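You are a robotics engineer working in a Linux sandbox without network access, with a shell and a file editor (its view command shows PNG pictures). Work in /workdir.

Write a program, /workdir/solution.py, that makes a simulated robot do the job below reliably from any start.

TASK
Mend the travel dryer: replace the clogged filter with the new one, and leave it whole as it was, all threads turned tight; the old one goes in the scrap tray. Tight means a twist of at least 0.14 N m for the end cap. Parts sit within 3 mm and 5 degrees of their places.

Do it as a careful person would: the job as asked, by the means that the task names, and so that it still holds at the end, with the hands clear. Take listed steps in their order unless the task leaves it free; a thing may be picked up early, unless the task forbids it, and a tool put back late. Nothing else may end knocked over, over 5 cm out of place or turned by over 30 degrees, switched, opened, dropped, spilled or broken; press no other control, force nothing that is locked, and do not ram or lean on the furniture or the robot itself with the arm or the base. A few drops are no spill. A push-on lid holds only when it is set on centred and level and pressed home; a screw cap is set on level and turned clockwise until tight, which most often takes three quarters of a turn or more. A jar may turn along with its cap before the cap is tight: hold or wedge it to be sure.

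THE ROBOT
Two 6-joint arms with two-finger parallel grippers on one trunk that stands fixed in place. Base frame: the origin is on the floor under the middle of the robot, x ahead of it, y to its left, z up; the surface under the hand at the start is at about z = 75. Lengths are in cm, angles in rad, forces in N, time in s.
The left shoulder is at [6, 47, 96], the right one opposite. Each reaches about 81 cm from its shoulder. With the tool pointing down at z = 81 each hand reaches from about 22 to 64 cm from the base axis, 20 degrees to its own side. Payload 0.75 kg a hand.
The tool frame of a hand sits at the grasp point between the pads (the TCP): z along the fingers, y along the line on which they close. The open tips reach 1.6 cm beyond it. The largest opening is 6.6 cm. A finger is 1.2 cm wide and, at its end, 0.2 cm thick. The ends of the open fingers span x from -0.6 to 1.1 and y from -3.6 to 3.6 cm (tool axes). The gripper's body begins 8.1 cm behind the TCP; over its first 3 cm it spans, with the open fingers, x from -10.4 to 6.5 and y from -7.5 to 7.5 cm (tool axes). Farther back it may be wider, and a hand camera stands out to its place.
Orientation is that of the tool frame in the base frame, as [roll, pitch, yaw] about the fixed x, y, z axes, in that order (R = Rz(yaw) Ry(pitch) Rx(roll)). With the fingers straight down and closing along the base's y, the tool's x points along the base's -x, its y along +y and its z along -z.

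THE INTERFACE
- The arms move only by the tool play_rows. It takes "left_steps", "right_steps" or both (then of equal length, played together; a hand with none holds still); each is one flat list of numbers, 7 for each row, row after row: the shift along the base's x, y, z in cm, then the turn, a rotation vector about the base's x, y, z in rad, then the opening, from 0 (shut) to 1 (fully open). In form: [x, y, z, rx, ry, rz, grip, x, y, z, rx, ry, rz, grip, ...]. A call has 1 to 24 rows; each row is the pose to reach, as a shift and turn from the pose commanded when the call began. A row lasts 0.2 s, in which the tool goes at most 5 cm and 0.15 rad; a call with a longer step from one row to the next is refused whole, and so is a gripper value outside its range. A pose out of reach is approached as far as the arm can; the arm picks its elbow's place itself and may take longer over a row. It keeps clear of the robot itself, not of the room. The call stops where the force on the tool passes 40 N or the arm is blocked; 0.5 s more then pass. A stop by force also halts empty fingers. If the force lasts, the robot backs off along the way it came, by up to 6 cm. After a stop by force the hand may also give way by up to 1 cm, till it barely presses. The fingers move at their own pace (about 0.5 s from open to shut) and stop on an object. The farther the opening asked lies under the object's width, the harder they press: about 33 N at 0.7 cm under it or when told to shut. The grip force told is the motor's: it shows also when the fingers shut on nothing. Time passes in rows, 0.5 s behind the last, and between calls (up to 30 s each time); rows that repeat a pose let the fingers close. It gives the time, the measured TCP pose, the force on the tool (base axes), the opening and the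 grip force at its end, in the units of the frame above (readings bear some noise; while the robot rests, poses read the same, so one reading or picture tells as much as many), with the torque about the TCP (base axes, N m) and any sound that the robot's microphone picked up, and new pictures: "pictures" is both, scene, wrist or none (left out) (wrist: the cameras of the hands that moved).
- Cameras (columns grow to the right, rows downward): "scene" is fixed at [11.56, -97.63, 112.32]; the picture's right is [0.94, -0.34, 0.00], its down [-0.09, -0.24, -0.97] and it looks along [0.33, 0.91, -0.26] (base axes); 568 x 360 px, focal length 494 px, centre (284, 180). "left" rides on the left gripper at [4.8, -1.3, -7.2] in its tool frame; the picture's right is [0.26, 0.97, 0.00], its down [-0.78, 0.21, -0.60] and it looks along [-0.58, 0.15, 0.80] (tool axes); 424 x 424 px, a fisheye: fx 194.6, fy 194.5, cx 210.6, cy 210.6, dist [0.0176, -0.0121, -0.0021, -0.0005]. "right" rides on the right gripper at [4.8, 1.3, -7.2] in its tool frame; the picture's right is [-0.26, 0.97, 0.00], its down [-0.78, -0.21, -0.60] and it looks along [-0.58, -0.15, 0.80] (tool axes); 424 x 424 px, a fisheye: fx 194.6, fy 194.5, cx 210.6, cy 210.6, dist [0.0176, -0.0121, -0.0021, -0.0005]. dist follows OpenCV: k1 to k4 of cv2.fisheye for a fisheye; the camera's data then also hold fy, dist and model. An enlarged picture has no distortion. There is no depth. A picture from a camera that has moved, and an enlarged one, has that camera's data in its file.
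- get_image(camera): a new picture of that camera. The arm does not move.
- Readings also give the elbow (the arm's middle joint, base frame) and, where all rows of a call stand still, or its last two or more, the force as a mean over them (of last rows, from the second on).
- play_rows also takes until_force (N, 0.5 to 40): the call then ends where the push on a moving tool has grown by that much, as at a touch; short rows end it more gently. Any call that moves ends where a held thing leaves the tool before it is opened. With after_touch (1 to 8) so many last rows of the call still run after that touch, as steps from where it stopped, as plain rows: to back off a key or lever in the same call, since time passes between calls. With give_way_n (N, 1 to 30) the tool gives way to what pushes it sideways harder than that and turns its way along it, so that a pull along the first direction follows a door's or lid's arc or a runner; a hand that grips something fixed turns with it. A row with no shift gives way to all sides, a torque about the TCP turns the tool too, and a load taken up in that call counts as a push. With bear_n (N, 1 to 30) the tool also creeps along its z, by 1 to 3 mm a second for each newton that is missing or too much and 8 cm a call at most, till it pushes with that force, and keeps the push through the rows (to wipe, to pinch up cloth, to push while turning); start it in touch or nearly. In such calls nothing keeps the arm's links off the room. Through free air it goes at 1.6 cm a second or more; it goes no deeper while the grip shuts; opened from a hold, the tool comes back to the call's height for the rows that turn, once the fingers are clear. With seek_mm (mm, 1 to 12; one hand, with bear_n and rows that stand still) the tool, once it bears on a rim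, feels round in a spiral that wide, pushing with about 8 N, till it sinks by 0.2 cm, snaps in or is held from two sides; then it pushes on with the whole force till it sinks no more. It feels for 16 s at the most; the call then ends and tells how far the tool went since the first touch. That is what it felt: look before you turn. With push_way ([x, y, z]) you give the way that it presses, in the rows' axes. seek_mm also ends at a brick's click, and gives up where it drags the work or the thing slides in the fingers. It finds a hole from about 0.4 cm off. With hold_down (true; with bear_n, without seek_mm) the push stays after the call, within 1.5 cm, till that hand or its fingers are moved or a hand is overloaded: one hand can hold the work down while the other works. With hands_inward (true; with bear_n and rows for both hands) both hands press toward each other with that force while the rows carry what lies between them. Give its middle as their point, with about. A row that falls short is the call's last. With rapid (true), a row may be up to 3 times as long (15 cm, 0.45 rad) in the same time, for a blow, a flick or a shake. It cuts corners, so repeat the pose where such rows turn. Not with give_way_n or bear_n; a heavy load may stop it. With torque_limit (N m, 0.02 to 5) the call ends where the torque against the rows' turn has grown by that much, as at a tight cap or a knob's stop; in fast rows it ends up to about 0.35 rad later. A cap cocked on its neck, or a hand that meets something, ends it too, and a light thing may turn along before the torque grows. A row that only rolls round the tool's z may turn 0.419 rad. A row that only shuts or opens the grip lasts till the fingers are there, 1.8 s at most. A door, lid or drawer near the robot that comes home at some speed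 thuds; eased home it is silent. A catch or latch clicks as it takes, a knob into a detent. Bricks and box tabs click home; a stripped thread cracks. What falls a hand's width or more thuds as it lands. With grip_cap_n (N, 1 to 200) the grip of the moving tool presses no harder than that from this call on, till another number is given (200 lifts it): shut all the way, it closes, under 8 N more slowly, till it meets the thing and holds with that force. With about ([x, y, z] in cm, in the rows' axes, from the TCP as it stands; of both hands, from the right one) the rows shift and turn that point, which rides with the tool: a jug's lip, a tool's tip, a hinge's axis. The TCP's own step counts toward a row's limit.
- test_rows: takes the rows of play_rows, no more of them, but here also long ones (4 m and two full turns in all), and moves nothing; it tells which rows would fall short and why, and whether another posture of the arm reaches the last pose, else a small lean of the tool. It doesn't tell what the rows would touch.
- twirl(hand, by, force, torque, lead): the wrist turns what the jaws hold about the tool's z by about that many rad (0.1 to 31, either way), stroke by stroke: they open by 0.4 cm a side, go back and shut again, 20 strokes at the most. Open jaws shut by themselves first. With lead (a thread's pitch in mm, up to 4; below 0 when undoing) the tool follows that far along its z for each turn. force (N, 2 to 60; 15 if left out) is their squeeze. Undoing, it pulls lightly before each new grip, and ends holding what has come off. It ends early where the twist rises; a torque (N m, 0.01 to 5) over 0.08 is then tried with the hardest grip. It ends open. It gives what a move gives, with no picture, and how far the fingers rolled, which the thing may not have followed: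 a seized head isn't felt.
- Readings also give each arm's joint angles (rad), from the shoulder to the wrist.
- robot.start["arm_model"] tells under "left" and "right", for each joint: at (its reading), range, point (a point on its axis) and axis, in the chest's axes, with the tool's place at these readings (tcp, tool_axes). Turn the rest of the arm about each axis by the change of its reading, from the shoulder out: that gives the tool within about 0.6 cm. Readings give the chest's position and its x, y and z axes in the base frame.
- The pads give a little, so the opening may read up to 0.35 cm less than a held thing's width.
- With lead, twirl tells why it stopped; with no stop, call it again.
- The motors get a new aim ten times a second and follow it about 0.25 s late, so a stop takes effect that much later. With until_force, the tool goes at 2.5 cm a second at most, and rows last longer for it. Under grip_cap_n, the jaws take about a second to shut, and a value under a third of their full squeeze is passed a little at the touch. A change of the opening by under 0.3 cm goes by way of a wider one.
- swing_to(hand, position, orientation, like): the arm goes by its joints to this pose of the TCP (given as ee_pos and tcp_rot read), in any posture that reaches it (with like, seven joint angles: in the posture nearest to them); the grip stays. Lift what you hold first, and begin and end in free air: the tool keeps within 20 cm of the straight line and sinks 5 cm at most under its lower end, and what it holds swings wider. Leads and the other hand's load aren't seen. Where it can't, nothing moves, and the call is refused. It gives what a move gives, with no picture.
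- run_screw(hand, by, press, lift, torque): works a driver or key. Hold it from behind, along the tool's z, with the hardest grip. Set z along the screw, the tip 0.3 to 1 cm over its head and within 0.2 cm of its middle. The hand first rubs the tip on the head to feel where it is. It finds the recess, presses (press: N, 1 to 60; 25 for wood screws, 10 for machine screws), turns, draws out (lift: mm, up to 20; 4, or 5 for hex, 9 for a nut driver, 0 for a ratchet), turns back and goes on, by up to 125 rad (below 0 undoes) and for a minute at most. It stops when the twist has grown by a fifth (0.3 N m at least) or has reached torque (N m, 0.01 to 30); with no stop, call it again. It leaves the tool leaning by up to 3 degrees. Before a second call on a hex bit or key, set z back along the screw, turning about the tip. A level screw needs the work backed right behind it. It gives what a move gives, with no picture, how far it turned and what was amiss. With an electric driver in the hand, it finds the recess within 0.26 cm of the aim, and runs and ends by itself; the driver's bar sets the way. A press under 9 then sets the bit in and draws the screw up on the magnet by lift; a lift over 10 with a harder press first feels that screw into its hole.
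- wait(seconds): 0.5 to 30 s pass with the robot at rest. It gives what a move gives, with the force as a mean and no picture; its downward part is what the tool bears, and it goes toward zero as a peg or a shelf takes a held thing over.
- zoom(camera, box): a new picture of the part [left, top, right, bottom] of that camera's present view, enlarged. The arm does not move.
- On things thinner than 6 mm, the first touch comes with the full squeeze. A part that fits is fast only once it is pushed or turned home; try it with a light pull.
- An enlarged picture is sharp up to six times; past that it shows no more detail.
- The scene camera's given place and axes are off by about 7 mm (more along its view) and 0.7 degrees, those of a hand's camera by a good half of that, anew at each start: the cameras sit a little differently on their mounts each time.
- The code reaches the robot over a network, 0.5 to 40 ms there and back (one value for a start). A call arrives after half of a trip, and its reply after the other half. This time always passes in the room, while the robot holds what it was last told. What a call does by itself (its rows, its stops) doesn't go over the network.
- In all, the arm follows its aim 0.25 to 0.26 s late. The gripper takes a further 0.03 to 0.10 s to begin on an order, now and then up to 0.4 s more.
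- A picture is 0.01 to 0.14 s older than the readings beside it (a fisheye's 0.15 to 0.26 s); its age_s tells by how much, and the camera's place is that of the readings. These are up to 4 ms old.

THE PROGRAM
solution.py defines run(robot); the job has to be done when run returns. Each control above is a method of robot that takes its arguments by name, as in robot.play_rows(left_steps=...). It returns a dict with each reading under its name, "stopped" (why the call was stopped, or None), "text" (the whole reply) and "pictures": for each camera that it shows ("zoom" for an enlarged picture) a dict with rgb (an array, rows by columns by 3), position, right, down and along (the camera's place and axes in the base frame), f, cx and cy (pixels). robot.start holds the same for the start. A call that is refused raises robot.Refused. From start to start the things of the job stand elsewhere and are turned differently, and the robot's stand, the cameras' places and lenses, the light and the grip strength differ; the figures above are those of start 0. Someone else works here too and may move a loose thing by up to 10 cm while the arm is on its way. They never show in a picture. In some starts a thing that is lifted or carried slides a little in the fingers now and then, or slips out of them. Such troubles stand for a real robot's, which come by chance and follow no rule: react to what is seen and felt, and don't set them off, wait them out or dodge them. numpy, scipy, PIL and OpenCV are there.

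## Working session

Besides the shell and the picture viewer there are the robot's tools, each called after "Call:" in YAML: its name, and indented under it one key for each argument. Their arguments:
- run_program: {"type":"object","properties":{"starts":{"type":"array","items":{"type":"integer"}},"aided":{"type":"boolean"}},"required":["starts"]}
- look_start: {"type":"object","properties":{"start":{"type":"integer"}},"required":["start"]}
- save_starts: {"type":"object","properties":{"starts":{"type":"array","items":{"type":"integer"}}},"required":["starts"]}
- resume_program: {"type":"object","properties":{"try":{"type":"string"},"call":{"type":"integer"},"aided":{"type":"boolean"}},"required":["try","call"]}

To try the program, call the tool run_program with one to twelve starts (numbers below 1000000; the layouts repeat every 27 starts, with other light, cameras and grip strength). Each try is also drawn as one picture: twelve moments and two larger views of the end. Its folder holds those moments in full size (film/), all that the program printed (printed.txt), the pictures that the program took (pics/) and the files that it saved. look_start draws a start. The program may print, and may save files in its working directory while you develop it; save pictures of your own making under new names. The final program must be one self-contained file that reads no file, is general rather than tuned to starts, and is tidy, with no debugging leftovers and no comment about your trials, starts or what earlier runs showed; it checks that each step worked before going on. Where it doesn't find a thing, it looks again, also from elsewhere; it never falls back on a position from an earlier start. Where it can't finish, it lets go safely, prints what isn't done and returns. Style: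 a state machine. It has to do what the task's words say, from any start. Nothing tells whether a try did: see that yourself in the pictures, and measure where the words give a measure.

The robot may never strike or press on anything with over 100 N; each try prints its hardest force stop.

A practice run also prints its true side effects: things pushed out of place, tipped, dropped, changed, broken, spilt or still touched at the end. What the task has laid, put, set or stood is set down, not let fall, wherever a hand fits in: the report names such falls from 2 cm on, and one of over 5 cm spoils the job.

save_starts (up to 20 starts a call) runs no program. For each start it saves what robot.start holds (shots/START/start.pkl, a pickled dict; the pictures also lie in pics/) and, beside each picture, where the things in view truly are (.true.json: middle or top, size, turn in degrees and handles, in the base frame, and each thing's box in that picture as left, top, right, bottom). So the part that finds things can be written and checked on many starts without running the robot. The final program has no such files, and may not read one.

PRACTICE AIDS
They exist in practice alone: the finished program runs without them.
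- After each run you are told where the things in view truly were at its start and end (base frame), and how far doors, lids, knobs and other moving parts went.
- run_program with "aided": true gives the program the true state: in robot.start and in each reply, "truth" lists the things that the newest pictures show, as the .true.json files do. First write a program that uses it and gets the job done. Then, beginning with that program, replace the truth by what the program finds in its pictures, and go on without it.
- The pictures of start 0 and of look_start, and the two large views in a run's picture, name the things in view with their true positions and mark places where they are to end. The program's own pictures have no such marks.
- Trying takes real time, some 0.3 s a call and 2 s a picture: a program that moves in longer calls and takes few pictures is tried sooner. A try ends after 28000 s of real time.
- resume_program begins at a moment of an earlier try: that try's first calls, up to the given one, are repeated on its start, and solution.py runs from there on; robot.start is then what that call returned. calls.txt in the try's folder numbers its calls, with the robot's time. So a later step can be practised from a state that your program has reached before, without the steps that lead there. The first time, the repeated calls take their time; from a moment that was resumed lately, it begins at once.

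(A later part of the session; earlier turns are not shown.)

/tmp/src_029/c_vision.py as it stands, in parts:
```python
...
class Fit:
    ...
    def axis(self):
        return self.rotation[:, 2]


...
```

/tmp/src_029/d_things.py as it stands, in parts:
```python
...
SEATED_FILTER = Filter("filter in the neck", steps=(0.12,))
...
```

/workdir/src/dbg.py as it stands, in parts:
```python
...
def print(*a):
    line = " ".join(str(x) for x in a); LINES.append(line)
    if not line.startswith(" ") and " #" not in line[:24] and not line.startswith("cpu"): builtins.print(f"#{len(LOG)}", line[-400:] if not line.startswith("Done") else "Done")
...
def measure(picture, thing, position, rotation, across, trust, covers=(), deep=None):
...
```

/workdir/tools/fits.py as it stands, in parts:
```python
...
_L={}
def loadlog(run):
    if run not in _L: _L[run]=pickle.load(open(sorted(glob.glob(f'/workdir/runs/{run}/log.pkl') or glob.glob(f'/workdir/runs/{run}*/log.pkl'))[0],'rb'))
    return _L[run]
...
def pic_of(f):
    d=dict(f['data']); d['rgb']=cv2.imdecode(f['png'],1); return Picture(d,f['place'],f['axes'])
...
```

```bash
cd /workdir; cat src/i_job.py src/dbg.py; cat tools/b.sh
```

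```text
class Job(Worker):
    """The state machine. Each state does one step, checks it, and names the next."""

    MOST_TROUBLES = 8
    MISHAPS = (Trouble, ValueError, cv2.error)

    def __init__(self, robot):
        super().__init__(robot)
        self.scrapped, self.strokes = False, 0

    def prepare(self):
        self.calibrate(self.right)
        self.rest(self.right)
        self.calibrate(self.left)
        return self.take_stock

    def take_stock(self):
        """Looks how far the dryer is taken apart, and goes on from there."""
        self.find_dryer()
        if self.left.load:
            self.park()
        if self.right.load:
            return self.scrap_old_filter
        if not self.scrapped and NEW_FILTER not in self.on_table:
            self.find_part(NEW_FILTER)
        topmost = self.topmost()
        if topmost is None:
            raise Trouble("something lies askew on the dryer")
        if self.scrapped:
            return {BORE: self.insert_new_filter, SEATED_FILTER: self.put_cage_back,
                    CAGE: self.put_cap_back, CAP: self.tighten_cap}[topmost]
        if topmost is BORE:
            raise Trouble("the clogged filter is lost")
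        return {CAP: self.unscrew_cap, CAGE: self.remove_cage, SEATED_FILTER: self.remove_old_filter}[topmost]

    def unscrew_cap(self):
        hand = self.left
        self.hold()
        top, _ = self.over_dryer(hand, CAP)
        for _ in range(6):
            self.take_cap(top, -self.STROKE)
            self.strokes += 1
            if self.strokes <= 2:
                self.turn_cap(2 * self.STROKE)
            elif self.strokes > 3 and self.cap_comes_off() or self.draw_cap():
                hand.glide(hand.position + 2.0 * UP, hand.rotation, pace=0.5)
                hand.roll_to(0.9)
                self.park()
                return self.put_cap_back if self.scrapped else self.remove_cage
            top = hand.load_pose()[0]
            hand.let_go()
        raise Trouble("the end cap does not come off")

    def remove_cage(self):
        hand = self.left
        self.hold()
        self.grip_on_dryer(hand, CAGE, CAGE)
        self.neck_height, self.level_at_neck = hand.neck[2], hand.correction
        hand.glide(hand.position + 3.3 * UP, hand.rotation, pace=0.4)
        self.park()
        return self.remove_old_filter

    def remove_old_filter(self):
        hand = self.right
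        self.rest(self.left)
        self.release()
        self.find_tray()
        hand.neck = self.left.neck
        self.grip_on_dryer(hand, OLD_FILTER, SEATED_FILTER)
        hand.glide(hand.position + 3.3 * UP, hand.rotation, pace=0.4)
        hand.check_load()
        return self.scrap_old_filter

    def scrap_old_filter(self):
        hand = self.right
        self.travel(hand, *hand.pose_for_load(self.tray + 9.0 * UP, self.setting_rotation(hand, self.tray)))
        if not self.see_tray(hand.eye.look()):
            self.find_tray()
        fit = hand.see(OLD_FILTER, self.set_down(hand, self.tray))
        if not fit or apart(fit.position, self.tray) > 2.5:
            raise Trouble("the clogged filter does not stand in the tray")
        self.scrapped = True
        self.rest(hand)
        return self.insert_new_filter

    def insert_new_filter(self):
        self.hold()
        if not self.topmost([BORE]):
            raise Trouble("the dryer's neck is not empty")
        self.lift_from_table(NEW_FILTER)
        self.put_on_dryer(BORE, SEATED_FILTER)
        self.left.let_go()
        if not self.sits_right(SEATED_FILTER):
            raise Trouble("the new filter does not sit right")
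        return self.put_cage_back

    def put_cage_back(self):
        self.lift_from_table(CAGE)
        self.put_on_dryer(SEATED_FILTER, CAGE)
        self.left.let_go()
        if not self.sits_right(CAGE):
            raise Trouble("the mesh cage does not sit right")
        return self.put_cap_back

    def put_cap_back(self):
        self.lift_from_table(CAP)
        self.put_on_dryer(CAGE, CAP)
        return self.tighten_cap

    def tighten_cap(self):
        hand = self.left
        self.hold()
        top = None if hand.load else self.over_dryer(hand, CAP)[0]
        for _ in range(6):
            if not hand.load:
                self.take_cap(top, self.STROKE)
            stopped = not self.turn_cap(-hand.angles[5] - self.STROKE, torque_limit=self.TIGHT)
            tight, top = stopped and self.cap_is_tight(), hand.load_pose()[0]
            hand.let_go()
            if tight:
                hand.roll_to(0.9)
                return self.finish if self.sits_right(CAP) else self.unscrew_cap
        raise Trouble("the end cap does not get tight")

    def finish(self):
        self.rest(self.left)
        self.release()

    def recover(self):
        """Takes the hands away from the work; a part that is in its place on the dryer stays there."""
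        for hand in (self.left, self.right):
            if hand is self.right and self.way_back:
                self.release()
            elif not hand.load:
                hand.set_opening(FULL_OPENING)
            elif apart(hand.load_foot(), hand.neck) < 1.0 and hand.load_foot()[2] < hand.neck[2] + hand.load.entry - 0.15:
                hand.let_go()
            hand.glide(hand.position + 5.0 * UP, hand.rotation, pace=0.8)
            self.rest(hand)
        return self.take_stock

    def give_up(self):
        """Sets down what the hands hold and takes them clear."""
        steps = [self.park] if self.left.load else []
        steps += [self.scrap_old_filter] if self.right.load else []
        for step in steps + [self.recover]:
            try:
                step()
            except self.MISHAPS as trouble:
                print("Trouble:", trouble)

    def work(self):
        steps = [self.unscrew_cap, self.remove_cage, self.remove_old_filter, self.scrap_old_filter,
                 self.insert_new_filter, self.put_cage_back, self.put_cap_back, self.tighten_cap, self.finish]
        state, undone, troubles = self.prepare, steps, 0
        while state and troubles < self.MOST_TROUBLES:
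            undone = steps[steps.index(state):] if state in steps else undone
            try:
                state = state()
            except self.MISHAPS as trouble:
                print("Trouble:", trouble)
                state, troubles = self.recover, troubles + 1
        if state:
            self.give_up()
            print("Not done:", ", ".join(step.__name__.replace("_", " ") for step in undone))
        else:
            print("Done: the new filter is in, the cap is tight and the clogged filter is in the scrap tray.")


def run(robot):
    Job(robot).work()




import pickle, traceback, time as _time
np.set_printoptions(precision=2, suppress=True, linewidth=200)
LOG, FITS, LINKS, REAL = [], [], [], []
_call = Link.call
import builtins
LINES = []
def print(*a):
    line = " ".join(str(x) for x in a); LINES.append(line)
    if not line.startswith(" ") and " #" not in line[:24] and not line.startswith("cpu"): builtins.print(f"#{len(LOG)}", line[-400:] if not line.startswith("Done") else "Done")
def _said(reply):
    return " | ".join(l for l in reply["text"].split("\n") if l and not l.startswith(("left_", "right_", "chest", "time", "left joints", "right joints")))
def _logged(self, control, **kw):
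    if not LINKS: LINKS.append(self)
    t0 = _time.time(); out = _call(self, control, **kw); REAL.append((control, _time.time() - t0, self.readings["time"]))
    LOG.append((len(LOG) + 1, control, kw, {k: v for k, v in self.readings.items() if k not in ("pictures", "arm_model")}))
    opts = {k: v for k, v in kw.items() if not k.endswith("_steps")}
    if control == "swing_to" or (control == "play_rows" and (opts or out["stopped"] or "sound" in out["text"] or "microphone" in out["text"])):
        s = kw.get("hand") or ("left" if "left_steps" in kw else "right"); r = self.readings
        print(f"    #{len(LOG)} t={r['time']:.0f} {s[0]} {opts if control == 'play_rows' else control} p={np.array(r[s + '_ee_pos'])} F={r[s + '_force']} T={r[s + '_torque']} w={r[s + '_gripper_width']} gf={r[s + '_gripper_force']} j6={r[s + '_joint angles'][6]} {_said(out)[:330]}")
    return out
Link.call = _logged
def truth(name):
    for t in LINKS[0].readings.get("truth", []):
        if t["name"] == name and "centre" in t: return t
_measure = measure
def measure(picture, thing, position, rotation, across, trust, covers=(), deep=None):
    fit = _measure(picture, thing, position, rotation, across, trust, covers, deep)
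    t = truth({"dryer": "cordless travel dryer", "empty neck": "cordless travel dryer", "dryer's neck": "cordless travel dryer", "filter in the neck": "new filter"}.get(thing.name, thing.name))
    extra = f"true {t['centre']} y{t['yaw']:.0f} t{t['tilt']}" if t else ""
    print(f"  #{len(LOG)} see {thing.name}: {fit.position} d={fit.position - position} tilt={np.degrees(fit.axis[:2]).round(1)} share={fit.share:.2f}" + (f" yaw={math.degrees(bearing(fit.rotation[:, 0])):.0f}" if thing is DRYER else ""), extra)
    ok, jpg = cv2.imencode(".png", np.asarray(picture.data["rgb"], np.uint8))
    FITS.append(dict(n=len(LOG), png=jpg, data={k: v for k, v in picture.data.items() if k != "rgb"}, place=picture.place, axes=picture.axes, thing=thing.name,
                     args=(position, rotation, across, trust, list(covers), deep), fit=(fit.position, fit.rotation, fit.share), truth=t))
    return fit
def _trace(cls, name, show=None):
    f = getattr(cls, name)
    def g(self, *a, **k):
        print(f"{name} #{len(LOG)} t={LINKS[0].readings['time'] if LINKS else 0:.0f}", *[getattr(x, "name", getattr(x, "side", "")) for x in a if hasattr(x, "name") or hasattr(x, "side")])
        if show is None and isinstance(self, Job): STATES.append((len(LOG), name, _snapshot(self)))
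        return f(self, *a, **k)
    g.__name__ = name; g.__doc__ = f.__doc__
    setattr(cls, name, g)
STATES = []
def _plain(v):
    if isinstance(v, Thing): return ("thing", v.name)
    if isinstance(v, dict): return {_plain(k): _plain(x) for k, x in v.items()}
    if isinstance(v, list): return [_plain(x) for x in v]
    return v
def _back(v):
    if isinstance(v, tuple) and len(v) == 2 and isinstance(v[0], str) and v[0] == "thing": return {t.name: t for t in (CAP, CAGE, OLD_FILTER, NEW_FILTER, BORE, SEATED_FILTER)}[v[1]]
    if isinstance(v, dict): return {_back(k): _back(x) for k, x in v.items()}
    if isinstance(v, list): return [_back(x) for x in v]
    return v
def _snapshot(job):
    pick = lambda o, skip: _plain({k: v for k, v in vars(o).items() if k not in skip and not callable(v)})
    return copy.deepcopy(dict(job=pick(job, ("link", "left", "right")), **{h.side: (pick(h, ("link", "eye")), h.eye.place, h.eye.axes) for h in (job.left, job.right)}))
for _n in ("prepare", "take_stock", "unscrew_cap", "remove_cage", "remove_old_filter", "recover", "scrap_old_filter", "insert_new_filter", "put_cage_back", "put_cap_back", "tighten_cap", "finish"): _trace(Job, _n)
for _n in ("hold", "release", "park", "take_cap", "find_dryer", "find_part", "find_tray", "put_on_dryer"): _trace(Job, _n, 1)
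_level = Hand.level_by
def _level_by(self, fit, gain=1.0):
    out = _level(self, fit, gain)
    if gain == 1: print("    lean", self.side, np.degrees(turn_vector(self.correction)).round(1), out)
    return out
Hand.level_by = _level_by
_cal = Eye.calibrate
def _calibrate(self):
    ok = _cal(self); print("  calibrate", self.arm.side, ok, self.place); return ok
Eye.calibrate = _calibrate
_check = Hand.check_load
def _check_load(self, *a):
    ok = _check(self, *a); print("    load", ok, self.load_position, np.degrees(self.load_rotation[:2, 2]).round(1), self.opening); return ok
Hand.check_load = _check_load
_neck = Job.foot_from_neck
def _look_at_neck(self, *a, **k):
    out = _neck(self, *a, **k); print("    off", out, np.degrees(self.left.load_pose()[1][:2, 2]).round(1), "F", self.left.reading("force")); return out
Job.foot_from_neck = _look_at_neck
Job.MOST_TROUBLES = 4
Job.MISHAPS = (Trouble,)
_play = Arm.play
def _played(self, rows, **o):
    out = _play(self, rows, **o)
    if len(rows) == 2 and rows[0][5] == -0.015: print("    twist", self.reading("torque"), self.angles[5])
    return out
Arm.play = _played
RESUME = None
def run(robot):
    try:
        if RESUME:
            folder, state = RESUME; d = pickle.load(open(f"/workdir/runs/{folder}/log.pkl", "rb"))
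            now = dict(robot.start); robot.start = d["start"]; job = Job(robot); job.link.readings.update(now); LINKS.append(job.link)
            snap = [s for n, name, s in d["states"] if name == state][0]; vars(job).update(_back(snap["job"]))
            for h in (job.left, job.right): vars(h).update(_back(snap[h.side][0])); h.eye.place, h.eye.axes = snap[h.side][1:]
            experiment(job, state)
        else:
            Job(robot).work()
    except Exception:
        print(traceback.format_exc()[-900:])
    print("cpu", round(_time.process_time()), "calls", len(LOG))
    open("debug.txt", "w").write("\n".join(LINES))
    pickle.dump(dict(log=LOG, fits=FITS, real=REAL, states=STATES, start=robot.start), open("log.pkl", "wb"))
def experiment(job, state):
    state = getattr(job, state)
    while state: state = state()
#!/bin/bash
# build an experiment: b.sh exp_file
cd /workdir; cat src/[a-z]_*.py src/dbg.py "$@" > solution.py; python3 -m py_compile solution.py
```

```bash
cd /workdir; grep -n "remove_old_filter" -A22 runs/030_start312/debug.txt | head -70 | cut -c1-230; cat tools/fits.py | head -60
```

```text
74:remove_old_filter #115 t=240
75-release #116 t=243
76-    #120 t=251 r swing_to p=[ 30.17 -31.96 106.43] F=[6.8, 2.8, 2.8] T=[0.1, -0.02, 0.07] w=6.56 gf=0.0 j6=0.565 
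77-find_tray #120 t=251
78-  #122 see scrap tray: [ 30.65 -27.42  75.57] d=[-0.    0.13  0.17] tilt=[-0.2 -0.2] share=0.77 
79-  #124 see dryer: [26.62  2.83 93.06] d=[1.01 0.05 1.38] tilt=[-1.9  0.3] share=0.74 yaw=-62 
80-  #124 see dryer: [26.62  2.83 93.08] d=[ 0.35 -0.31  1.4 ] tilt=[-1.9  0.2] share=0.74 yaw=-62 
81-    lean right [ 2.   0.6 -0. ] [26.41  2.86 93.04]
82-  #125 see filter in the neck: [26.37  2.78 93.25] d=[-0.04 -0.08 -1.39] tilt=[-0.8 -2.9] share=0.55 
83-  #127 see filter in the neck: [26.35  2.77 93.26] d=[ 0.93 -0.34 -1.39] tilt=[-1.5 -3.4] share=0.56 
84-  #128 see filter in the neck: [24.58  3.3  93.02] d=[ 0.33 -0.22 -1.63] tilt=[-8.4 -5.3] share=0.27 
85-  #129 see filter in the neck: [29.91 -0.05 94.13] d=[ 0.83  0.01 -0.52] tilt=[-7.2 -0.4] share=0.26 
86-Trouble: the filter in the neck is not where it was
87-recover #129 t=259
88-take_stock #135 t=281
89-find_dryer #135 t=281
90-  #138 see dryer: [25.33  3.13 94.42] d=[-1.67  0.13  2.62] tilt=[ 0.1 -0.1] share=0.46 yaw=-72 
91-  #138 see dryer: [25.34  3.15 94.44] d=[-2.39 -0.03  2.64] tilt=[ 0.1 -0. ] share=0.48 yaw=-74 
92-  #138 see dryer: [25.51  2.8  92.37] d=[-0.8   0.08  0.57] tilt=[ 0.2 -0.5] share=0.58 yaw=-62 
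93-  #138 see dryer: [27.78  3.19 89.41] d=[-0.84 -0.06 -2.39] tilt=[-2.7 -5. ] share=0.20 yaw=-88 
94-  #138 see dryer: [25.43  2.76 92.46] d=[-0.11  0.52  0.66] tilt=[ 1.3 -0.6] share=0.55 yaw=-60 
95-  #141 see end cap: [24.6   2.04 95.5 ] d=[-0.82  0.33  1.3 ] tilt=[4.1 6.5] share=0.07 
96-  #142 see end cap: [24.55  2.46 92.81] d=[ 0.54 -0.33 -1.39] tilt=[ 9.9 -0.3] share=0.10 
--
102:remove_old_filter #147 t=295
103-release #148 t=306
104-find_tray #148 t=306
105-  #150 see scrap tray: [ 29.   -27.62  76.13] d=[-0.15 -0.32  0.73] tilt=[-1.4  0. ] share=0.90 
106-  #153 see dryer: [26.38  2.81 93.14] d=[1.   0.11 1.34] tilt=[-0.1 -0.4] share=0.68 yaw=-62 
107-  #153 see dryer: [26.37  2.81 93.14] d=[ 0.31 -0.19  1.34] tilt=[-0.1 -0.4] share=0.70 yaw=-62 
108-    lean right [ 1.6  0.7 -0.1] [26.36  2.77 93.14]
109-  #154 see filter in the neck: [26.39  2.71 93.17] d=[ 0.03 -0.06 -1.57] tilt=[-1.2 -2.6] share=0.54 
110-  #156 see filter in the neck: [26.23  2.81 93.36] d=[ 0.87 -0.3  -1.37] tilt=[-1.9  0.9] share=0.51 
111-  #157 see filter in the neck: [25.03  3.02 93.78] d=[ 0.92 -0.34 -0.96] tilt=[-7.3  2.5] share=0.30 
112-  #158 see filter in the neck: [29.67 -0.21 94.28] d=[ 0.81  0.02 -0.46] tilt=[-2.8  4.7] share=0.23 
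113-Trouble: the filter in the neck is not where it was
114-recover #158 t=314
115-take_stock #165 t=335
116-find_dryer #165 t=335
117-  #168 see dryer: [25.26  3.11 94.32] d=[-1.74  0.11  2.52] tilt=[ 0.4 -0.3] share=0.48 yaw=-72 
118-  #168 see dryer: [25.27  3.14 94.46] d=[-2.46 -0.04  2.66] tilt=[ 0.5 -0.2] share=0.48 yaw=-82 
119-  #168 see dryer: [25.44  2.87 92.53] d=[-0.86  0.15  0.73] tilt=[ 1.  -0.4] share=0.67 yaw=-62 
120-  #168 see dryer: [30.29  4.85 90.71] d=[ 1.66  1.61 -1.09] tilt=[-2.8  6.5] share=0.25 yaw=-86 
121-  #168 see dryer: [25.43  2.84 92.53] d=[-0.11  0.6   0.73] tilt=[ 0.9 -0.7] share=0.65 yaw=-62 
122-  #171 see end cap: [24.49  1.31 95.58] d=[-0.79 -0.23  1.38] tilt=[0.3 4. ] share=0.08 
123-  #172 see end cap: [23.44  2.67 94.56] d=[-0.58 -0.11  0.36] tilt=[ 0.2 -1.3] share=0.10 
124-  #173 see end cap: [25.46  3.64 94.13] d=[ 0.02 -0.15 -0.07] tilt=[-1.2  0.1] share=0.07 
--
129:remove_old_filter #177 t=348
130-release #178 t=359
131-find_tray #178 t=359
132-  #180 see scrap tray: [ 29.   -27.81  75.93] d=[-0.15 -0.26  0.53] tilt=[-0.9 -0.1] share=0.77 
133-  #183 see dryer: [26.36  2.79 92.94] d=[0.9  0.14 1.14] tilt=[-0.1  0.3] share=0.75 yaw=-62 
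134-  #183 see dryer: [26.36  2.79 92.94] d=[ 0.21 -0.17  1.14] tilt=[-0.1  0.3] share=0.77 yaw=-62 
135-    lean right [ 1.9  0.8 -0.1] [26.35  2.82 92.93]
136-  #184 see filter in the neck: [26.31  2.98 93.32] d=[-0.04  0.16 -1.22] tilt=[-2.6  1.2] share=0.56 
137-  #186 see filter in the neck: [26.29  2.98 93.33] d=[ 0.78 -0.17 -1.2 ] tilt=[-2.8  1.7] share=0.49 
138-  #187 see filter in the neck: [24.48  3.48 93.41] d=[ 0.3  -0.09 -1.12] tilt=[-4.4 -0. ] share=0.27 
139-  #188 see filter in the neck: [29.86 -0.05 93.95] d=[ 0.85 -0.03 -0.59] tilt=[-3.7  3.5] share=0.28 
140-Trouble: the filter in the neck is not where it was
141-recover #188 t=366
142-take_stock #194 t=386
143-find_dryer #194 t=386
144-  #197 see dryer: [25.3   3.01 94.05] d=[-1.7   0.01  2.25] tilt=[-0.1 -0.5] share=0.46 yaw=-75 
145-  #197 see dryer: [25.3   2.97 93.88] d=[-2.43 -0.21  2.08] tilt=[-0.2 -0.6] share=0.45 yaw=-76 
146-  #197 see dryer: [25.44  2.76 92.46] d=[-0.87  0.05  0.66] tilt=[ 0.2 -0.9] share=0.67 yaw=-62 
147-  #197 see dryer: [25.3   2.97 93.84] d=[-3.32 -0.27  2.04] tilt=[-0.2 -0.6] share=0.46 yaw=-83 
148-  #197 see dryer: [25.41  2.75 92.48] d=[-0.13  0.51  0.68] tilt=[ 0.  -0.9] share=0.70 yaw=-62 
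149-  #200 see end cap: [24.47  1.32 95.41] d=[-0.72 -0.36  1.21] tilt=[1.3 3.9] share=0.08 
150-  #201 see end cap: [23.63  3.01 95.17] d=[-0.81 -0.25  0.97] tilt=[ 0.5 -2.1] share=0.10 
#!/usr/bin/env python3
"""fits.py cols size run:n[.k] ... [-r] [-f]: draws logged fits (call number n, k-th fit of it; default the best); -r raw; -f refit"""
exec(open('/workdir/tools/dev.py').read())
THINGS={t.name:t for t in globals().values() if isinstance(t,Thing)}
_L={}
def loadlog(run):
    if run not in _L: _L[run]=pickle.load(open(sorted(glob.glob(f'/workdir/runs/{run}/log.pkl') or glob.glob(f'/workdir/runs/{run}*/log.pkl'))[0],'rb'))
    return _L[run]
def loadfits(run): return loadlog(run)['fits']
def pic_of(f):
    d=dict(f['data']); d['rgb']=cv2.imdecode(f['png'],1); return Picture(d,f['place'],f['axes'])
def pick(spec):
    run,n=spec.split(':'); run=run.replace('s','_start') if '_' not in run else run
    near=min((f['n'] for f in loadfits(run)),key=lambda m:abs(m-int(n.split('.')[0])))
    fs=[f for f in loadfits(run) if f['n']==near]
    return fs[int(n.split('.')[1])] if '.' in n else max(fs,key=lambda f:f['fit'][2])
if __name__=='__main__':
    a=sys.argv[1:]; raw='-r' in a; refit='-f' in a; a=[x for x in a if x[0]!='-']
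    cols=int(a[0]); size=int(a[1]); ims=[]; lab=[]
    for spec in a[2:]:
        f=pick(spec); p=pic_of(f); th=THINGS[f['thing']]; pos,rot,sh=f['fit']
        if refit:
            r=measure(p,th,*f['args']); pos,rot,sh=r.position,r.rotation,r.share
        e=uncovered(p,th.edges(p,pos,rot),*f['args'][4])
        ims.append(draw(p,[] if raw else [e],size/p.rgb.shape[1])); lab.append(f"{spec} {f['thing']} {sh:.2f} {np.degrees(rot[:2,2]).round(1)}")
    sheet(ims,cols,labels=lab)
```

```bash
cd /workdir; python3 tools/digest.py 030 2>&1 | cut -c1-260
```

```text
030_start1015 twist [-0.03, 0.19, 0.52] offs 13 takes 5 holds 2 Fmax 13 loadfail 0 cpu 115 calls 286 []
      dryed=[0.64, 0.72] filtn=[0.32, 0.39] cape=[0.82, 0.84] cagem=[0.7, 0.73] trays=[0.89, 0.9] neckf=[0.76, 0.79] filtc=[0.88, 0.89] necke=[1.0] neckd=[1.0, 1.0]
030_start11116 twist [-0.05, 0.18, 0.36, 0.42, 0.54] offs 13 takes 5 holds 2 Fmax 15 loadfail 0 cpu 105 calls 266 []
      dryed=[0.6, 0.68] filtn=[0.61, 0.72] cape=[0.83, 0.83] cagem=[0.73, 0.76] trays=[0.76, 0.96] neckf=[0.78, 0.84] filtc=[0.88, 0.89] necke=[0.96] neckd=[1.0, 1.0]
030_start139 twist [-0.05, 0.42, 0.62] offs 11 takes 5 holds 2 Fmax 11 loadfail 0 cpu 103 calls 257 []
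      dryed=[0.65, 0.68] filtn=[0.66, 0.72] cape=[0.82, 0.82] cagem=[0.73, 0.76] trays=[0.68, 0.72] neckf=[0.74, 0.8] filtc=[0.85, 0.85] necke=[0.97] neckd=[1.0, 1.0]
030_start210003 twist [-0.02, 0.34, 0.56] offs 10 takes 5 holds 2 Fmax 9 loadfail 0 cpu 96 calls 264 []
      dryed=[0.49, 0.81] filtn=[0.67, 0.74] cape=[0.82, 0.82] cagem=[0.71, 0.73] trays=[0.86, 0.89] neckf=[0.79, 0.81] filtc=[0.85, 0.86] necke=[0.88] neckd=[0.9, 0.96]
030_start27074 twist [-0.01, 0.36, 0.35, 0.37, 0.39, 0.38, 0.5] offs 12 takes 5 holds 2 Fmax 14 loadfail 0 cpu 110 calls 277 []
      dryed=[0.66, 0.67] filtn=[0.72, 0.76] cape=[0.82, 0.82] cagem=[0.74, 0.74] trays=[0.92, 0.98] neckf=[0.77, 0.78] filtc=[0.81, 0.85] necke=[0.96] neckd=[1.0, 1.0]
030_start312 twist [] offs 0 takes 3 holds 1 Fmax 16 loadfail 0 cpu 161 calls 223 []
      dryed=[0.58, 0.67] filtn=[0.13, 0.21] cape=[0.06, 0.07] cagem=[0.12, 0.15] trays=[0.77, 0.77] neckf=[0.22, 0.23]
030_start324052 twist [-0.03, 0.36, 0.44] offs 11 takes 5 holds 2 Fmax 14 loadfail 0 cpu 108 calls 263 []
      dryed=[0.65, 0.66] filtn=[0.68, 0.74] cape=[0.82, 0.82] cagem=[0.67, 0.77] trays=[0.84, 0.91] neckf=[0.74, 0.83] filtc=[0.89, 0.95] necke=[0.93] neckd=[1.0, 1.0]
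030_start4068 twist [0.0, 0.34, 0.54] offs 11 takes 5 holds 2 Fmax 15 loadfail 0 cpu 100 calls 260 []
      dryed=[0.65, 0.72] filtn=[0.7, 0.74] cape=[0.83, 0.83] cagem=[0.73, 0.76] trays=[0.93, 0.97] neckf=[0.81, 0.84] filtc=[0.84, 0.86] necke=[0.9] neckd=[0.98, 1.0]
030_start540054 twist [-0.02, 0.37, 0.36, 0.34, 0.4, 0.37, 0.54] offs 13 takes 5 holds 2 Fmax 11 loadfail 0 cpu 105 calls 272 []
      dryed=[0.6, 0.65] filtn=[0.6, 0.74] cape=[0.82, 0.82] cagem=[0.77, 0.78] trays=[0.86, 0.87] neckf=[0.76, 0.79] filtc=[0.83, 0.85] necke=[0.92] neckd=[0.96, 0.96]
030_start809974 twist [-0.03, 0.35, 0.41, 0.37, 0.38, 0.37, 0.72] offs 9 takes 5 holds 2 Fmax 15 loadfail 0 cpu 87 calls 264 []
      dryed=[0.66, 0.71] filtn=[0.69, 0.69] cape=[0.82, 0.82] cagem=[0.7, 0.75] trays=[0.82, 0.93] neckf=[0.8, 0.81] filtc=[0.88, 0.89] necke=[0.92] neckd=[0.76, 0.78]
030_start81103 twist [-0.05, 0.39, 0.56] offs 11 takes 5 holds 2 Fmax 14 loadfail 0 cpu 107 calls 277 []
      dryed=[0.63, 0.72] filtn=[0.67, 0.74] cape=[0.84, 0.84] cagem=[0.75, 0.76] trays=[0.81, 0.94] neckf=[0.78, 0.78] filtc=[0.88, 0.93] necke=[0.96] neckd=[0.89, 0.96]
030_start899994 twist [-0.05, 0.37, 0.49] offs 12 takes 5 holds 3 Fmax 18 loadfail 0 cpu 140 calls 345 []
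      dryed=[0.3, 0.65] filtn=[0.18, 0.35] cape=[0.02, 0.04] cagem=[0.27, 0.39] trays=[0.87, 0.96] neckf=[0.27, 0.35] filtc=[0.72, 0.83] necke=[0.89] neckd=[0.73, 0.73]
```

```bash
cd /workdir; python3 tools/fits.py 3 480 030s312:124 030s312:125 030s312:127 030s312:154 030s312:184 030s312:145 && cp /tmp/m.png /tmp/m1.png; python3 tools/fits.py 3 480 030s312:124 030s312:125 030s312:127 030s312:154 030s312:184 030s312:145 -r; grep -n "remove_old_filter" -A16 runs/030_start899994/debug.txt | head -50 | cut -c1-200
```

```text
69:remove_old_filter #115 t=231
70-release #116 t=234
71-    #120 t=242 r swing_to p=[ 29.79 -31.9  106.01] F=[-0.1, 1.2, -4.7] T=[0.06, -0.07, 0.1] w=6.57 gf=0.1 j6=0.543 
72-find_tray #120 t=242
73-  #122 see scrap tray: [ 32.77 -27.43  74.89] d=[ 0.11  0.02 -0.51] tilt=[-0. -0.] share=0.87 
74-  #125 see dryer: [31.29  0.78 92.1 ] d=[-0.07 -0.14  0.5 ] tilt=[0.6 0.1] share=0.70 yaw=-132 
75-  #125 see dryer: [31.38  0.85 91.4 ] d=[-0.51  0.46 -0.19] tilt=[0.2 4.1] share=0.79 yaw=-133 
76-    lean right [2.6 0.4 0. ] [31.41  1.4  91.44]
77-  #126 see filter in the neck: [31.28  1.32 93.2 ] d=[-0.13 -0.07  0.17] tilt=[ 0.3 -1.5] share=0.60 
78-  #128 see filter in the neck: [31.27  1.31 93.17] d=[ 0.03 -0.01  0.13] tilt=[ 0.6 -1.7] share=0.58 
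79-  #129 see filter in the neck: [29.95  1.26 94.74] d=[-0.13  0.36  1.71] tilt=[-3.3  7.9] share=0.35 
80-  #130 see filter in the neck: [34.81  4.56 92.59] d=[ 0.73  0.49 -0.45] tilt=[1.7 4.5] share=0.27 
81-Trouble: the filter in the neck is not where it was
82-recover #130 t=249
83-take_stock #136 t=270
84-find_dryer #136 t=270
85-  #139 see dryer: [31.28  0.66 91.14] d=[ 1.28  0.66 -0.66] tilt=[1.9 2.3] share=0.73 yaw=-130 
--
92:remove_old_filter #146 t=280
93-release #147 t=288
94-find_tray #147 t=288
95-  #149 see scrap tray: [ 32.83 -25.75  75.95] d=[-0.22 -0.4   0.55] tilt=[-0.4 -1.1] share=0.96 
96-  #152 see dryer: [31.44  1.46 91.38] d=[ 0.17  0.62 -0.42] tilt=[0.1 0.6] share=0.79 yaw=-133 
97-  #152 see dryer: [31.43  1.47 91.34] d=[-0.37  1.15 -0.46] tilt=[-0.1  1. ] share=0.78 yaw=-133 
98-    lean right [3.5 0.6 0. ] [31.41  1.6  91.35]
99-  #153 see filter in the neck: [31.28  1.45 93.27] d=[-0.14 -0.15  0.32] tilt=[-1.4 -4.1] share=0.74 
100-    lean right [-0.6  2.  -0. ] [31.13  1.03 93.24]
101-  #155 see filter in the neck: [31.12  1.03 93.23] d=[-0.01  0.   -0.01] tilt=[-0.1 -0. ] share=0.78 
102-  #157 see filter in the neck: [31.11  1.02 93.2 ] d=[-0.01 -0.01 -0.03] tilt=[ 0.1 -0. ] share=0.78 
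103-  #159 see filter in the neck: [31.13  1.05 93.24] d=[0.01 0.03 0.04] tilt=[-0.2  0. ] share=0.86 
104-    #160 t=307 r {'grip_cap_n': 24} p=[31.05  0.85 93.89] F=[0.8, 1.9, 0.5] T=[-0.01, -0.03, 0.0] w=4.06 gf=21.8 j6=1.058 
105-  #162 see clogged filter: [31.03  0.79 96.65] d=[-0.03 -0.01  0.05] tilt=[-0.1 -0.6] share=0.83 
106-    load True [-0.06 -0.01  0.6 ] [ 0.3 -0.7] 4.06
107-scrap_old_filter #162 t=310
108-  #164 see scrap tray: [ 31.65 -26.27  75.22] d=[-0.15 -0.03 -0.18] tilt=[-0.7  1. ] share=1.00 
```

View /tmp/m1.png

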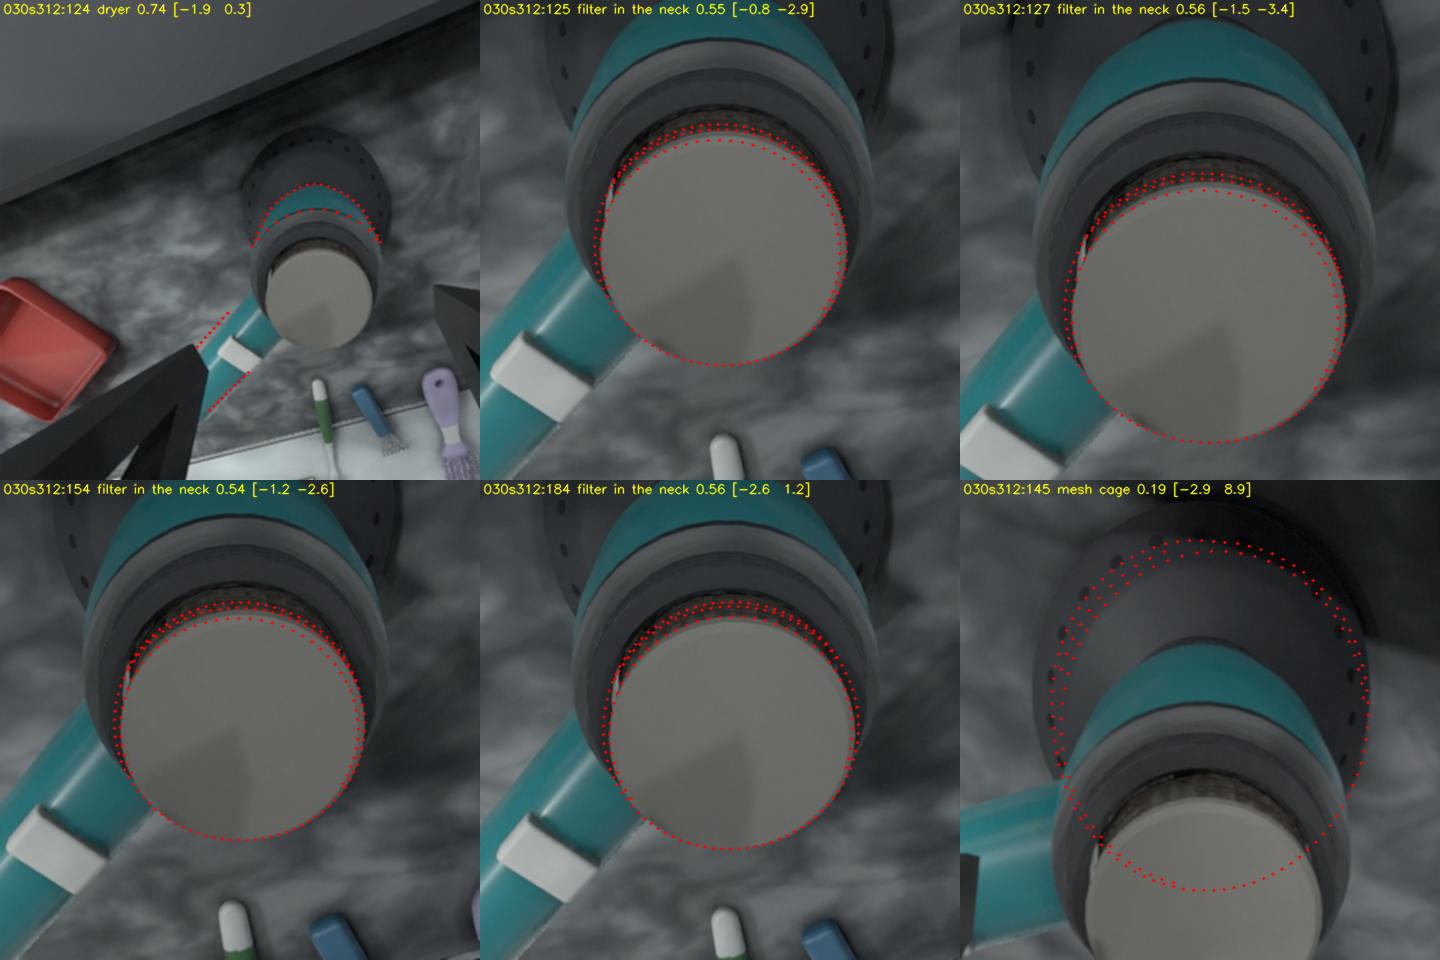

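View /tmp/m.png

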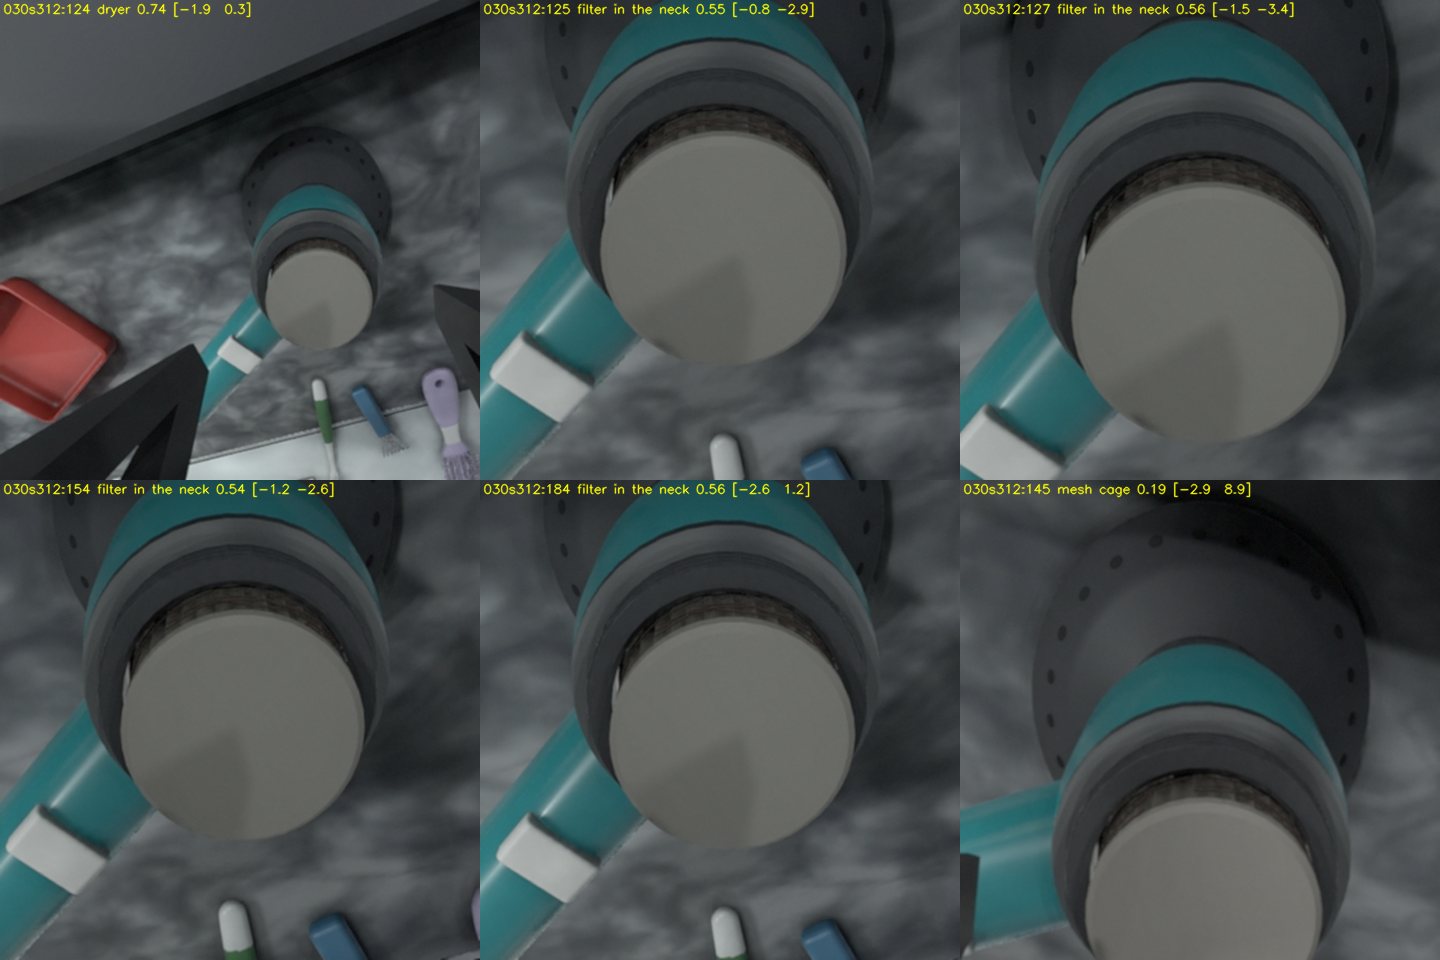

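```bash
cd /workdir; cat tools/dev.py | head -50; cat > /tmp/t1.py <<'E'
import sys
sys.argv=['x']
__name__='m'
exec(open('/workdir/tools/fits.py').read())
import time
for d in sorted(glob.glob('/workdir/runs/029_*')+glob.glob('/workdir/runs/030_*')):
    run=d.split('/')[-1]; L=loadlog(run)
    for f in L['fits']:
        if f['thing']=='filter in the neck' and f['args'][2]==0.9:
            p=pic_of(f); a=list(f['args']); out=[]
            for deep in (None,2.5):
                a[5]=deep; t=time.time(); r=measure(p,SEATED_FILTER,*a)
                out.append(f"{r.share:.2f} m{r.merit:.2f} d={(r.position-a[0]).round(2)} tilt={np.degrees(r.axis[:2]).round(1)} {time.time()-t:.1f}s")
            print(run,f['n'],' | '.join(out))
    _L.clear()
E
python3 /tmp/t1.py
```

```text
import glob, json, pickle, sys
for _f in sorted(glob.glob('/workdir/src/[a-z]_*.py')): exec(compile(open(_f).read(), _f, 'exec'), globals())
np.set_printoptions(precision=3, suppress=True, linewidth=200)
def loadpic(f):
    d=json.load(open(f[:-4]+'.json')); d={k:(np.array(v) if isinstance(v,list) else v) for k,v in d.items()}
    d['rgb']=cv2.imread(f)[:,:,::-1].copy(); return d
def rpose(r,n): return np.array(r[n+'_ee_pos']),Rotation.from_euler('xyz',r[n+'_tcp_rot']).as_matrix()
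def draw(pic, edges_list, scale=1, gamma=0.75):
    im=(255*(pic.rgb/255)**gamma).astype(np.uint8); im=cv2.resize(im,None,fx=scale,fy=scale,interpolation=cv2.INTER_CUBIC)
    for k,e in enumerate(edges_list):
        pts=e.points if hasattr(e,'points') else e
        for u in pic.project(pts):
            if np.abs(u).max()<3000: cv2.circle(im,tuple(int(v) for v in ((u+.5)*scale-.5)*16),14,[(255,0,0),(0,255,0),(255,255,0),(255,0,255)][k%4],-1,cv2.LINE_AA,4)
    return im
def sheet(ims, cols, out='/tmp/m.png', labels=None):
    h=max(i.shape[0] for i in ims); w=max(i.shape[1] for i in ims); rows=-(-len(ims)//cols)
    W=np.zeros((rows*h,cols*w,3),np.uint8)
    for k,i in enumerate(ims):
        y,x=k//cols*h,k%cols*w; W[y:y+i.shape[0],x:x+i.shape[1]]=i
        if labels: cv2.putText(W,str(labels[k]),(x+3,y+13),0,0.42,(255,255,0),1,cv2.LINE_AA)
    cv2.imwrite(out,W[:,:,::-1])
029_start11 115 0.83 m0.64 d=[-0.08 -0.03 -0.08] tilt=[-1.7  0.7] 0.4s | 0.83 m0.64 d=[-0.08 -0.03 -0.08] tilt=[-1.7  0.7] 0.5s
029_start17 111 0.81 m0.58 d=[-0.21  0.11  0.06] tilt=[-2.3  2.1] 0.3s | 0.81 m0.58 d=[-0.21  0.11  0.06] tilt=[-2.3  2.1] 0.6s
029_start21 124 0.83 m0.64 d=[-0.1   0.13 -0.35] tilt=[-1.8  2.8] 0.3s | 0.83 m0.64 d=[-0.1   0.13 -0.35] tilt=[-1.8  2.8] 0.6s
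029_start29 115 0.75 m0.62 d=[-0.05  0.14 -0.12] tilt=[-1.9  3.9] 0.2s | 0.75 m0.62 d=[-0.05  0.14 -0.12] tilt=[-1.9  3.9] 0.4s
029_start33 115 0.89 m0.69 d=[-0.12 -0.09 -0.01] tilt=[-1.7  0.8] 0.2s | 0.89 m0.69 d=[-0.12 -0.09 -0.01] tilt=[-1.7  0.8] 0.4s
029_start34 113 0.63 m0.56 d=[-0.08  0.02 -0.64] tilt=[-1.1  0.4] 0.8s | 0.63 m0.56 d=[-0.08  0.02 -0.64] tilt=[-1.1  0.4] 1.2s
029_start35 112 0.87 m0.63 d=[-0.16 -0.01 -0.05] tilt=[-0.8  0.3] 0.3s | 0.87 m0.63 d=[-0.16 -0.01 -0.05] tilt=[-0.8  0.3] 0.6s
029_start37 108 0.86 m0.74 d=[ 0.05  0.39 -1.09] tilt=[-0.5  0.1] 0.3s | 0.86 m0.74 d=[ 0.05  0.39 -1.09] tilt=[-0.5  0.1] 0.6s
029_start39 113 0.79 m0.68 d=[-0.15  0.1  -0.02] tilt=[-1.9  3.8] 0.3s | 0.79 m0.68 d=[-0.15  0.1  -0.02] tilt=[-1.9  3.8] 0.6s
029_start40 122 0.86 m0.60 d=[ 0.    0.15 -0.04] tilt=[-0.3 -0.3] 0.3s | 0.86 m0.60 d=[ 0.    0.15 -0.04] tilt=[-0.3 -0.3] 0.5s
029_start5 112 0.80 m0.60 d=[-0.1   0.02 -0.01] tilt=[-1.9  2.7] 0.6s | 0.51 m0.43 d=[-0.12 -0.03 -0.08] tilt=[-3.6 -0.7] 1.0s
029_start53 124 0.87 m0.65 d=[-0.05  0.04  0.05] tilt=[-1.7  2.8] 0.3s | 0.87 m0.65 d=[-0.05  0.04  0.05] tilt=[-1.7  2.8] 0.6s
030_start1015 126 0.89 m0.70 d=[ 0.12  0.04 -0.21] tilt=[-0.1 -0.4] 0.3s | 0.89 m0.70 d=[ 0.12  0.04 -0.21] tilt=[-0.1 -0.4] 0.6s
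030_start11116 111 0.86 m0.68 d=[ 0.03  0.03 -0.23] tilt=[-0.3 -0.2] 0.3s | 0.86 m0.68 d=[ 0.03  0.03 -0.23] tilt=[-0.3 -0.2] 0.6s
030_start139 110 0.74 m0.55 d=[-0.07 -0.14  0.31] tilt=[-0.8 -0.6] 0.9s | 0.74 m0.55 d=[-0.07 -0.14  0.31] tilt=[-0.8 -0.6] 1.1s
030_start210003 117 0.88 m0.66 d=[ 0.1   0.25 -1.18] tilt=[0.1 0.4] 0.3s | 0.88 m0.66 d=[ 0.1   0.25 -1.18] tilt=[0.1 0.4] 0.6s
030_start27074 111 0.82 m0.58 d=[ 0.06  0.01 -0.4 ] tilt=[-0.1 -0.5] 0.3s | 0.82 m0.58 d=[ 0.06  0.01 -0.4 ] tilt=[-0.1 -0.5] 0.6s
030_start312 125 0.55 m0.43 d=[-0.04 -0.08 -1.39] tilt=[-0.8 -2.9] 0.9s | 0.73 m0.60 d=[ 0.15 -0.07 -1.69] tilt=[-0.3  0.2] 1.1s
030_start312 154 0.54 m0.42 d=[ 0.03 -0.06 -1.57] tilt=[-1.2 -2.6] 0.8s | 0.70 m0.59 d=[ 0.24 -0.04 -1.86] tilt=[-0.1  0.5] 0.8s
030_start312 184 0.56 m0.43 d=[-0.04  0.16 -1.22] tilt=[-2.6  1.2] 0.8s | 0.71 m0.59 d=[ 0.3   0.08 -1.64] tilt=[-0.1  0.1] 1.1s
030_start312 213 0.58 m0.43 d=[-0.01 -0.12 -1.3 ] tilt=[-1.1 -3.7] 0.9s | 0.71 m0.60 d=[ 0.2  -0.09 -1.59] tilt=[-0.1 -0.2] 1.1s
030_start324052 118 0.86 m0.66 d=[-0.22 -0.05  0.1 ] tilt=[-1.2 -0.1] 0.3s | 0.86 m0.66 d=[-0.22 -0.05  0.1 ] tilt=[-1.2 -0.1] 0.5s
030_start4068 110 0.86 m0.68 d=[-0.12  0.16 -0.06] tilt=[-2.6  3.6] 0.5s | 0.86 m0.68 d=[-0.12  0.16 -0.06] tilt=[-2.6  3.6] 0.7s
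030_start540054 111 0.79 m0.61 d=[-0.2  -0.    0.18] tilt=[-1.5  3.1] 0.3s | 0.79 m0.61 d=[-0.2  -0.    0.18] tilt=[-1.5  3.1] 0.5s
030_start809974 109 0.84 m0.73 d=[ 0.21  0.19 -0.91] tilt=[-0.7 -0.5] 0.3s | 0.84 m0.73 d=[ 0.21  0.19 -0.91] tilt=[-0.7 -0.5] 0.5s
030_start81103 114 0.89 m0.68 d=[-0.11 -0.07 -0.02] tilt=[-1.   0.4] 0.4s | 0.89 m0.68 d=[-0.11 -0.07 -0.02] tilt=[-1.   0.4] 0.6s
030_start899994 126 0.60 m0.48 d=[-0.13 -0.07  0.17] tilt=[ 0.3 -1.5] 1.1s | 0.60 m0.48 d=[-0.13 -0.07  0.17] tilt=[ 0.3 -1.5] 1.2s
030_start899994 153 0.74 m0.61 d=[-0.14 -0.15  0.32] tilt=[-1.4 -4.1] 0.9s | 0.75 m0.61 d=[-0.14 -0.15  0.32] tilt=[-1.4 -4.1] 1.2s
```

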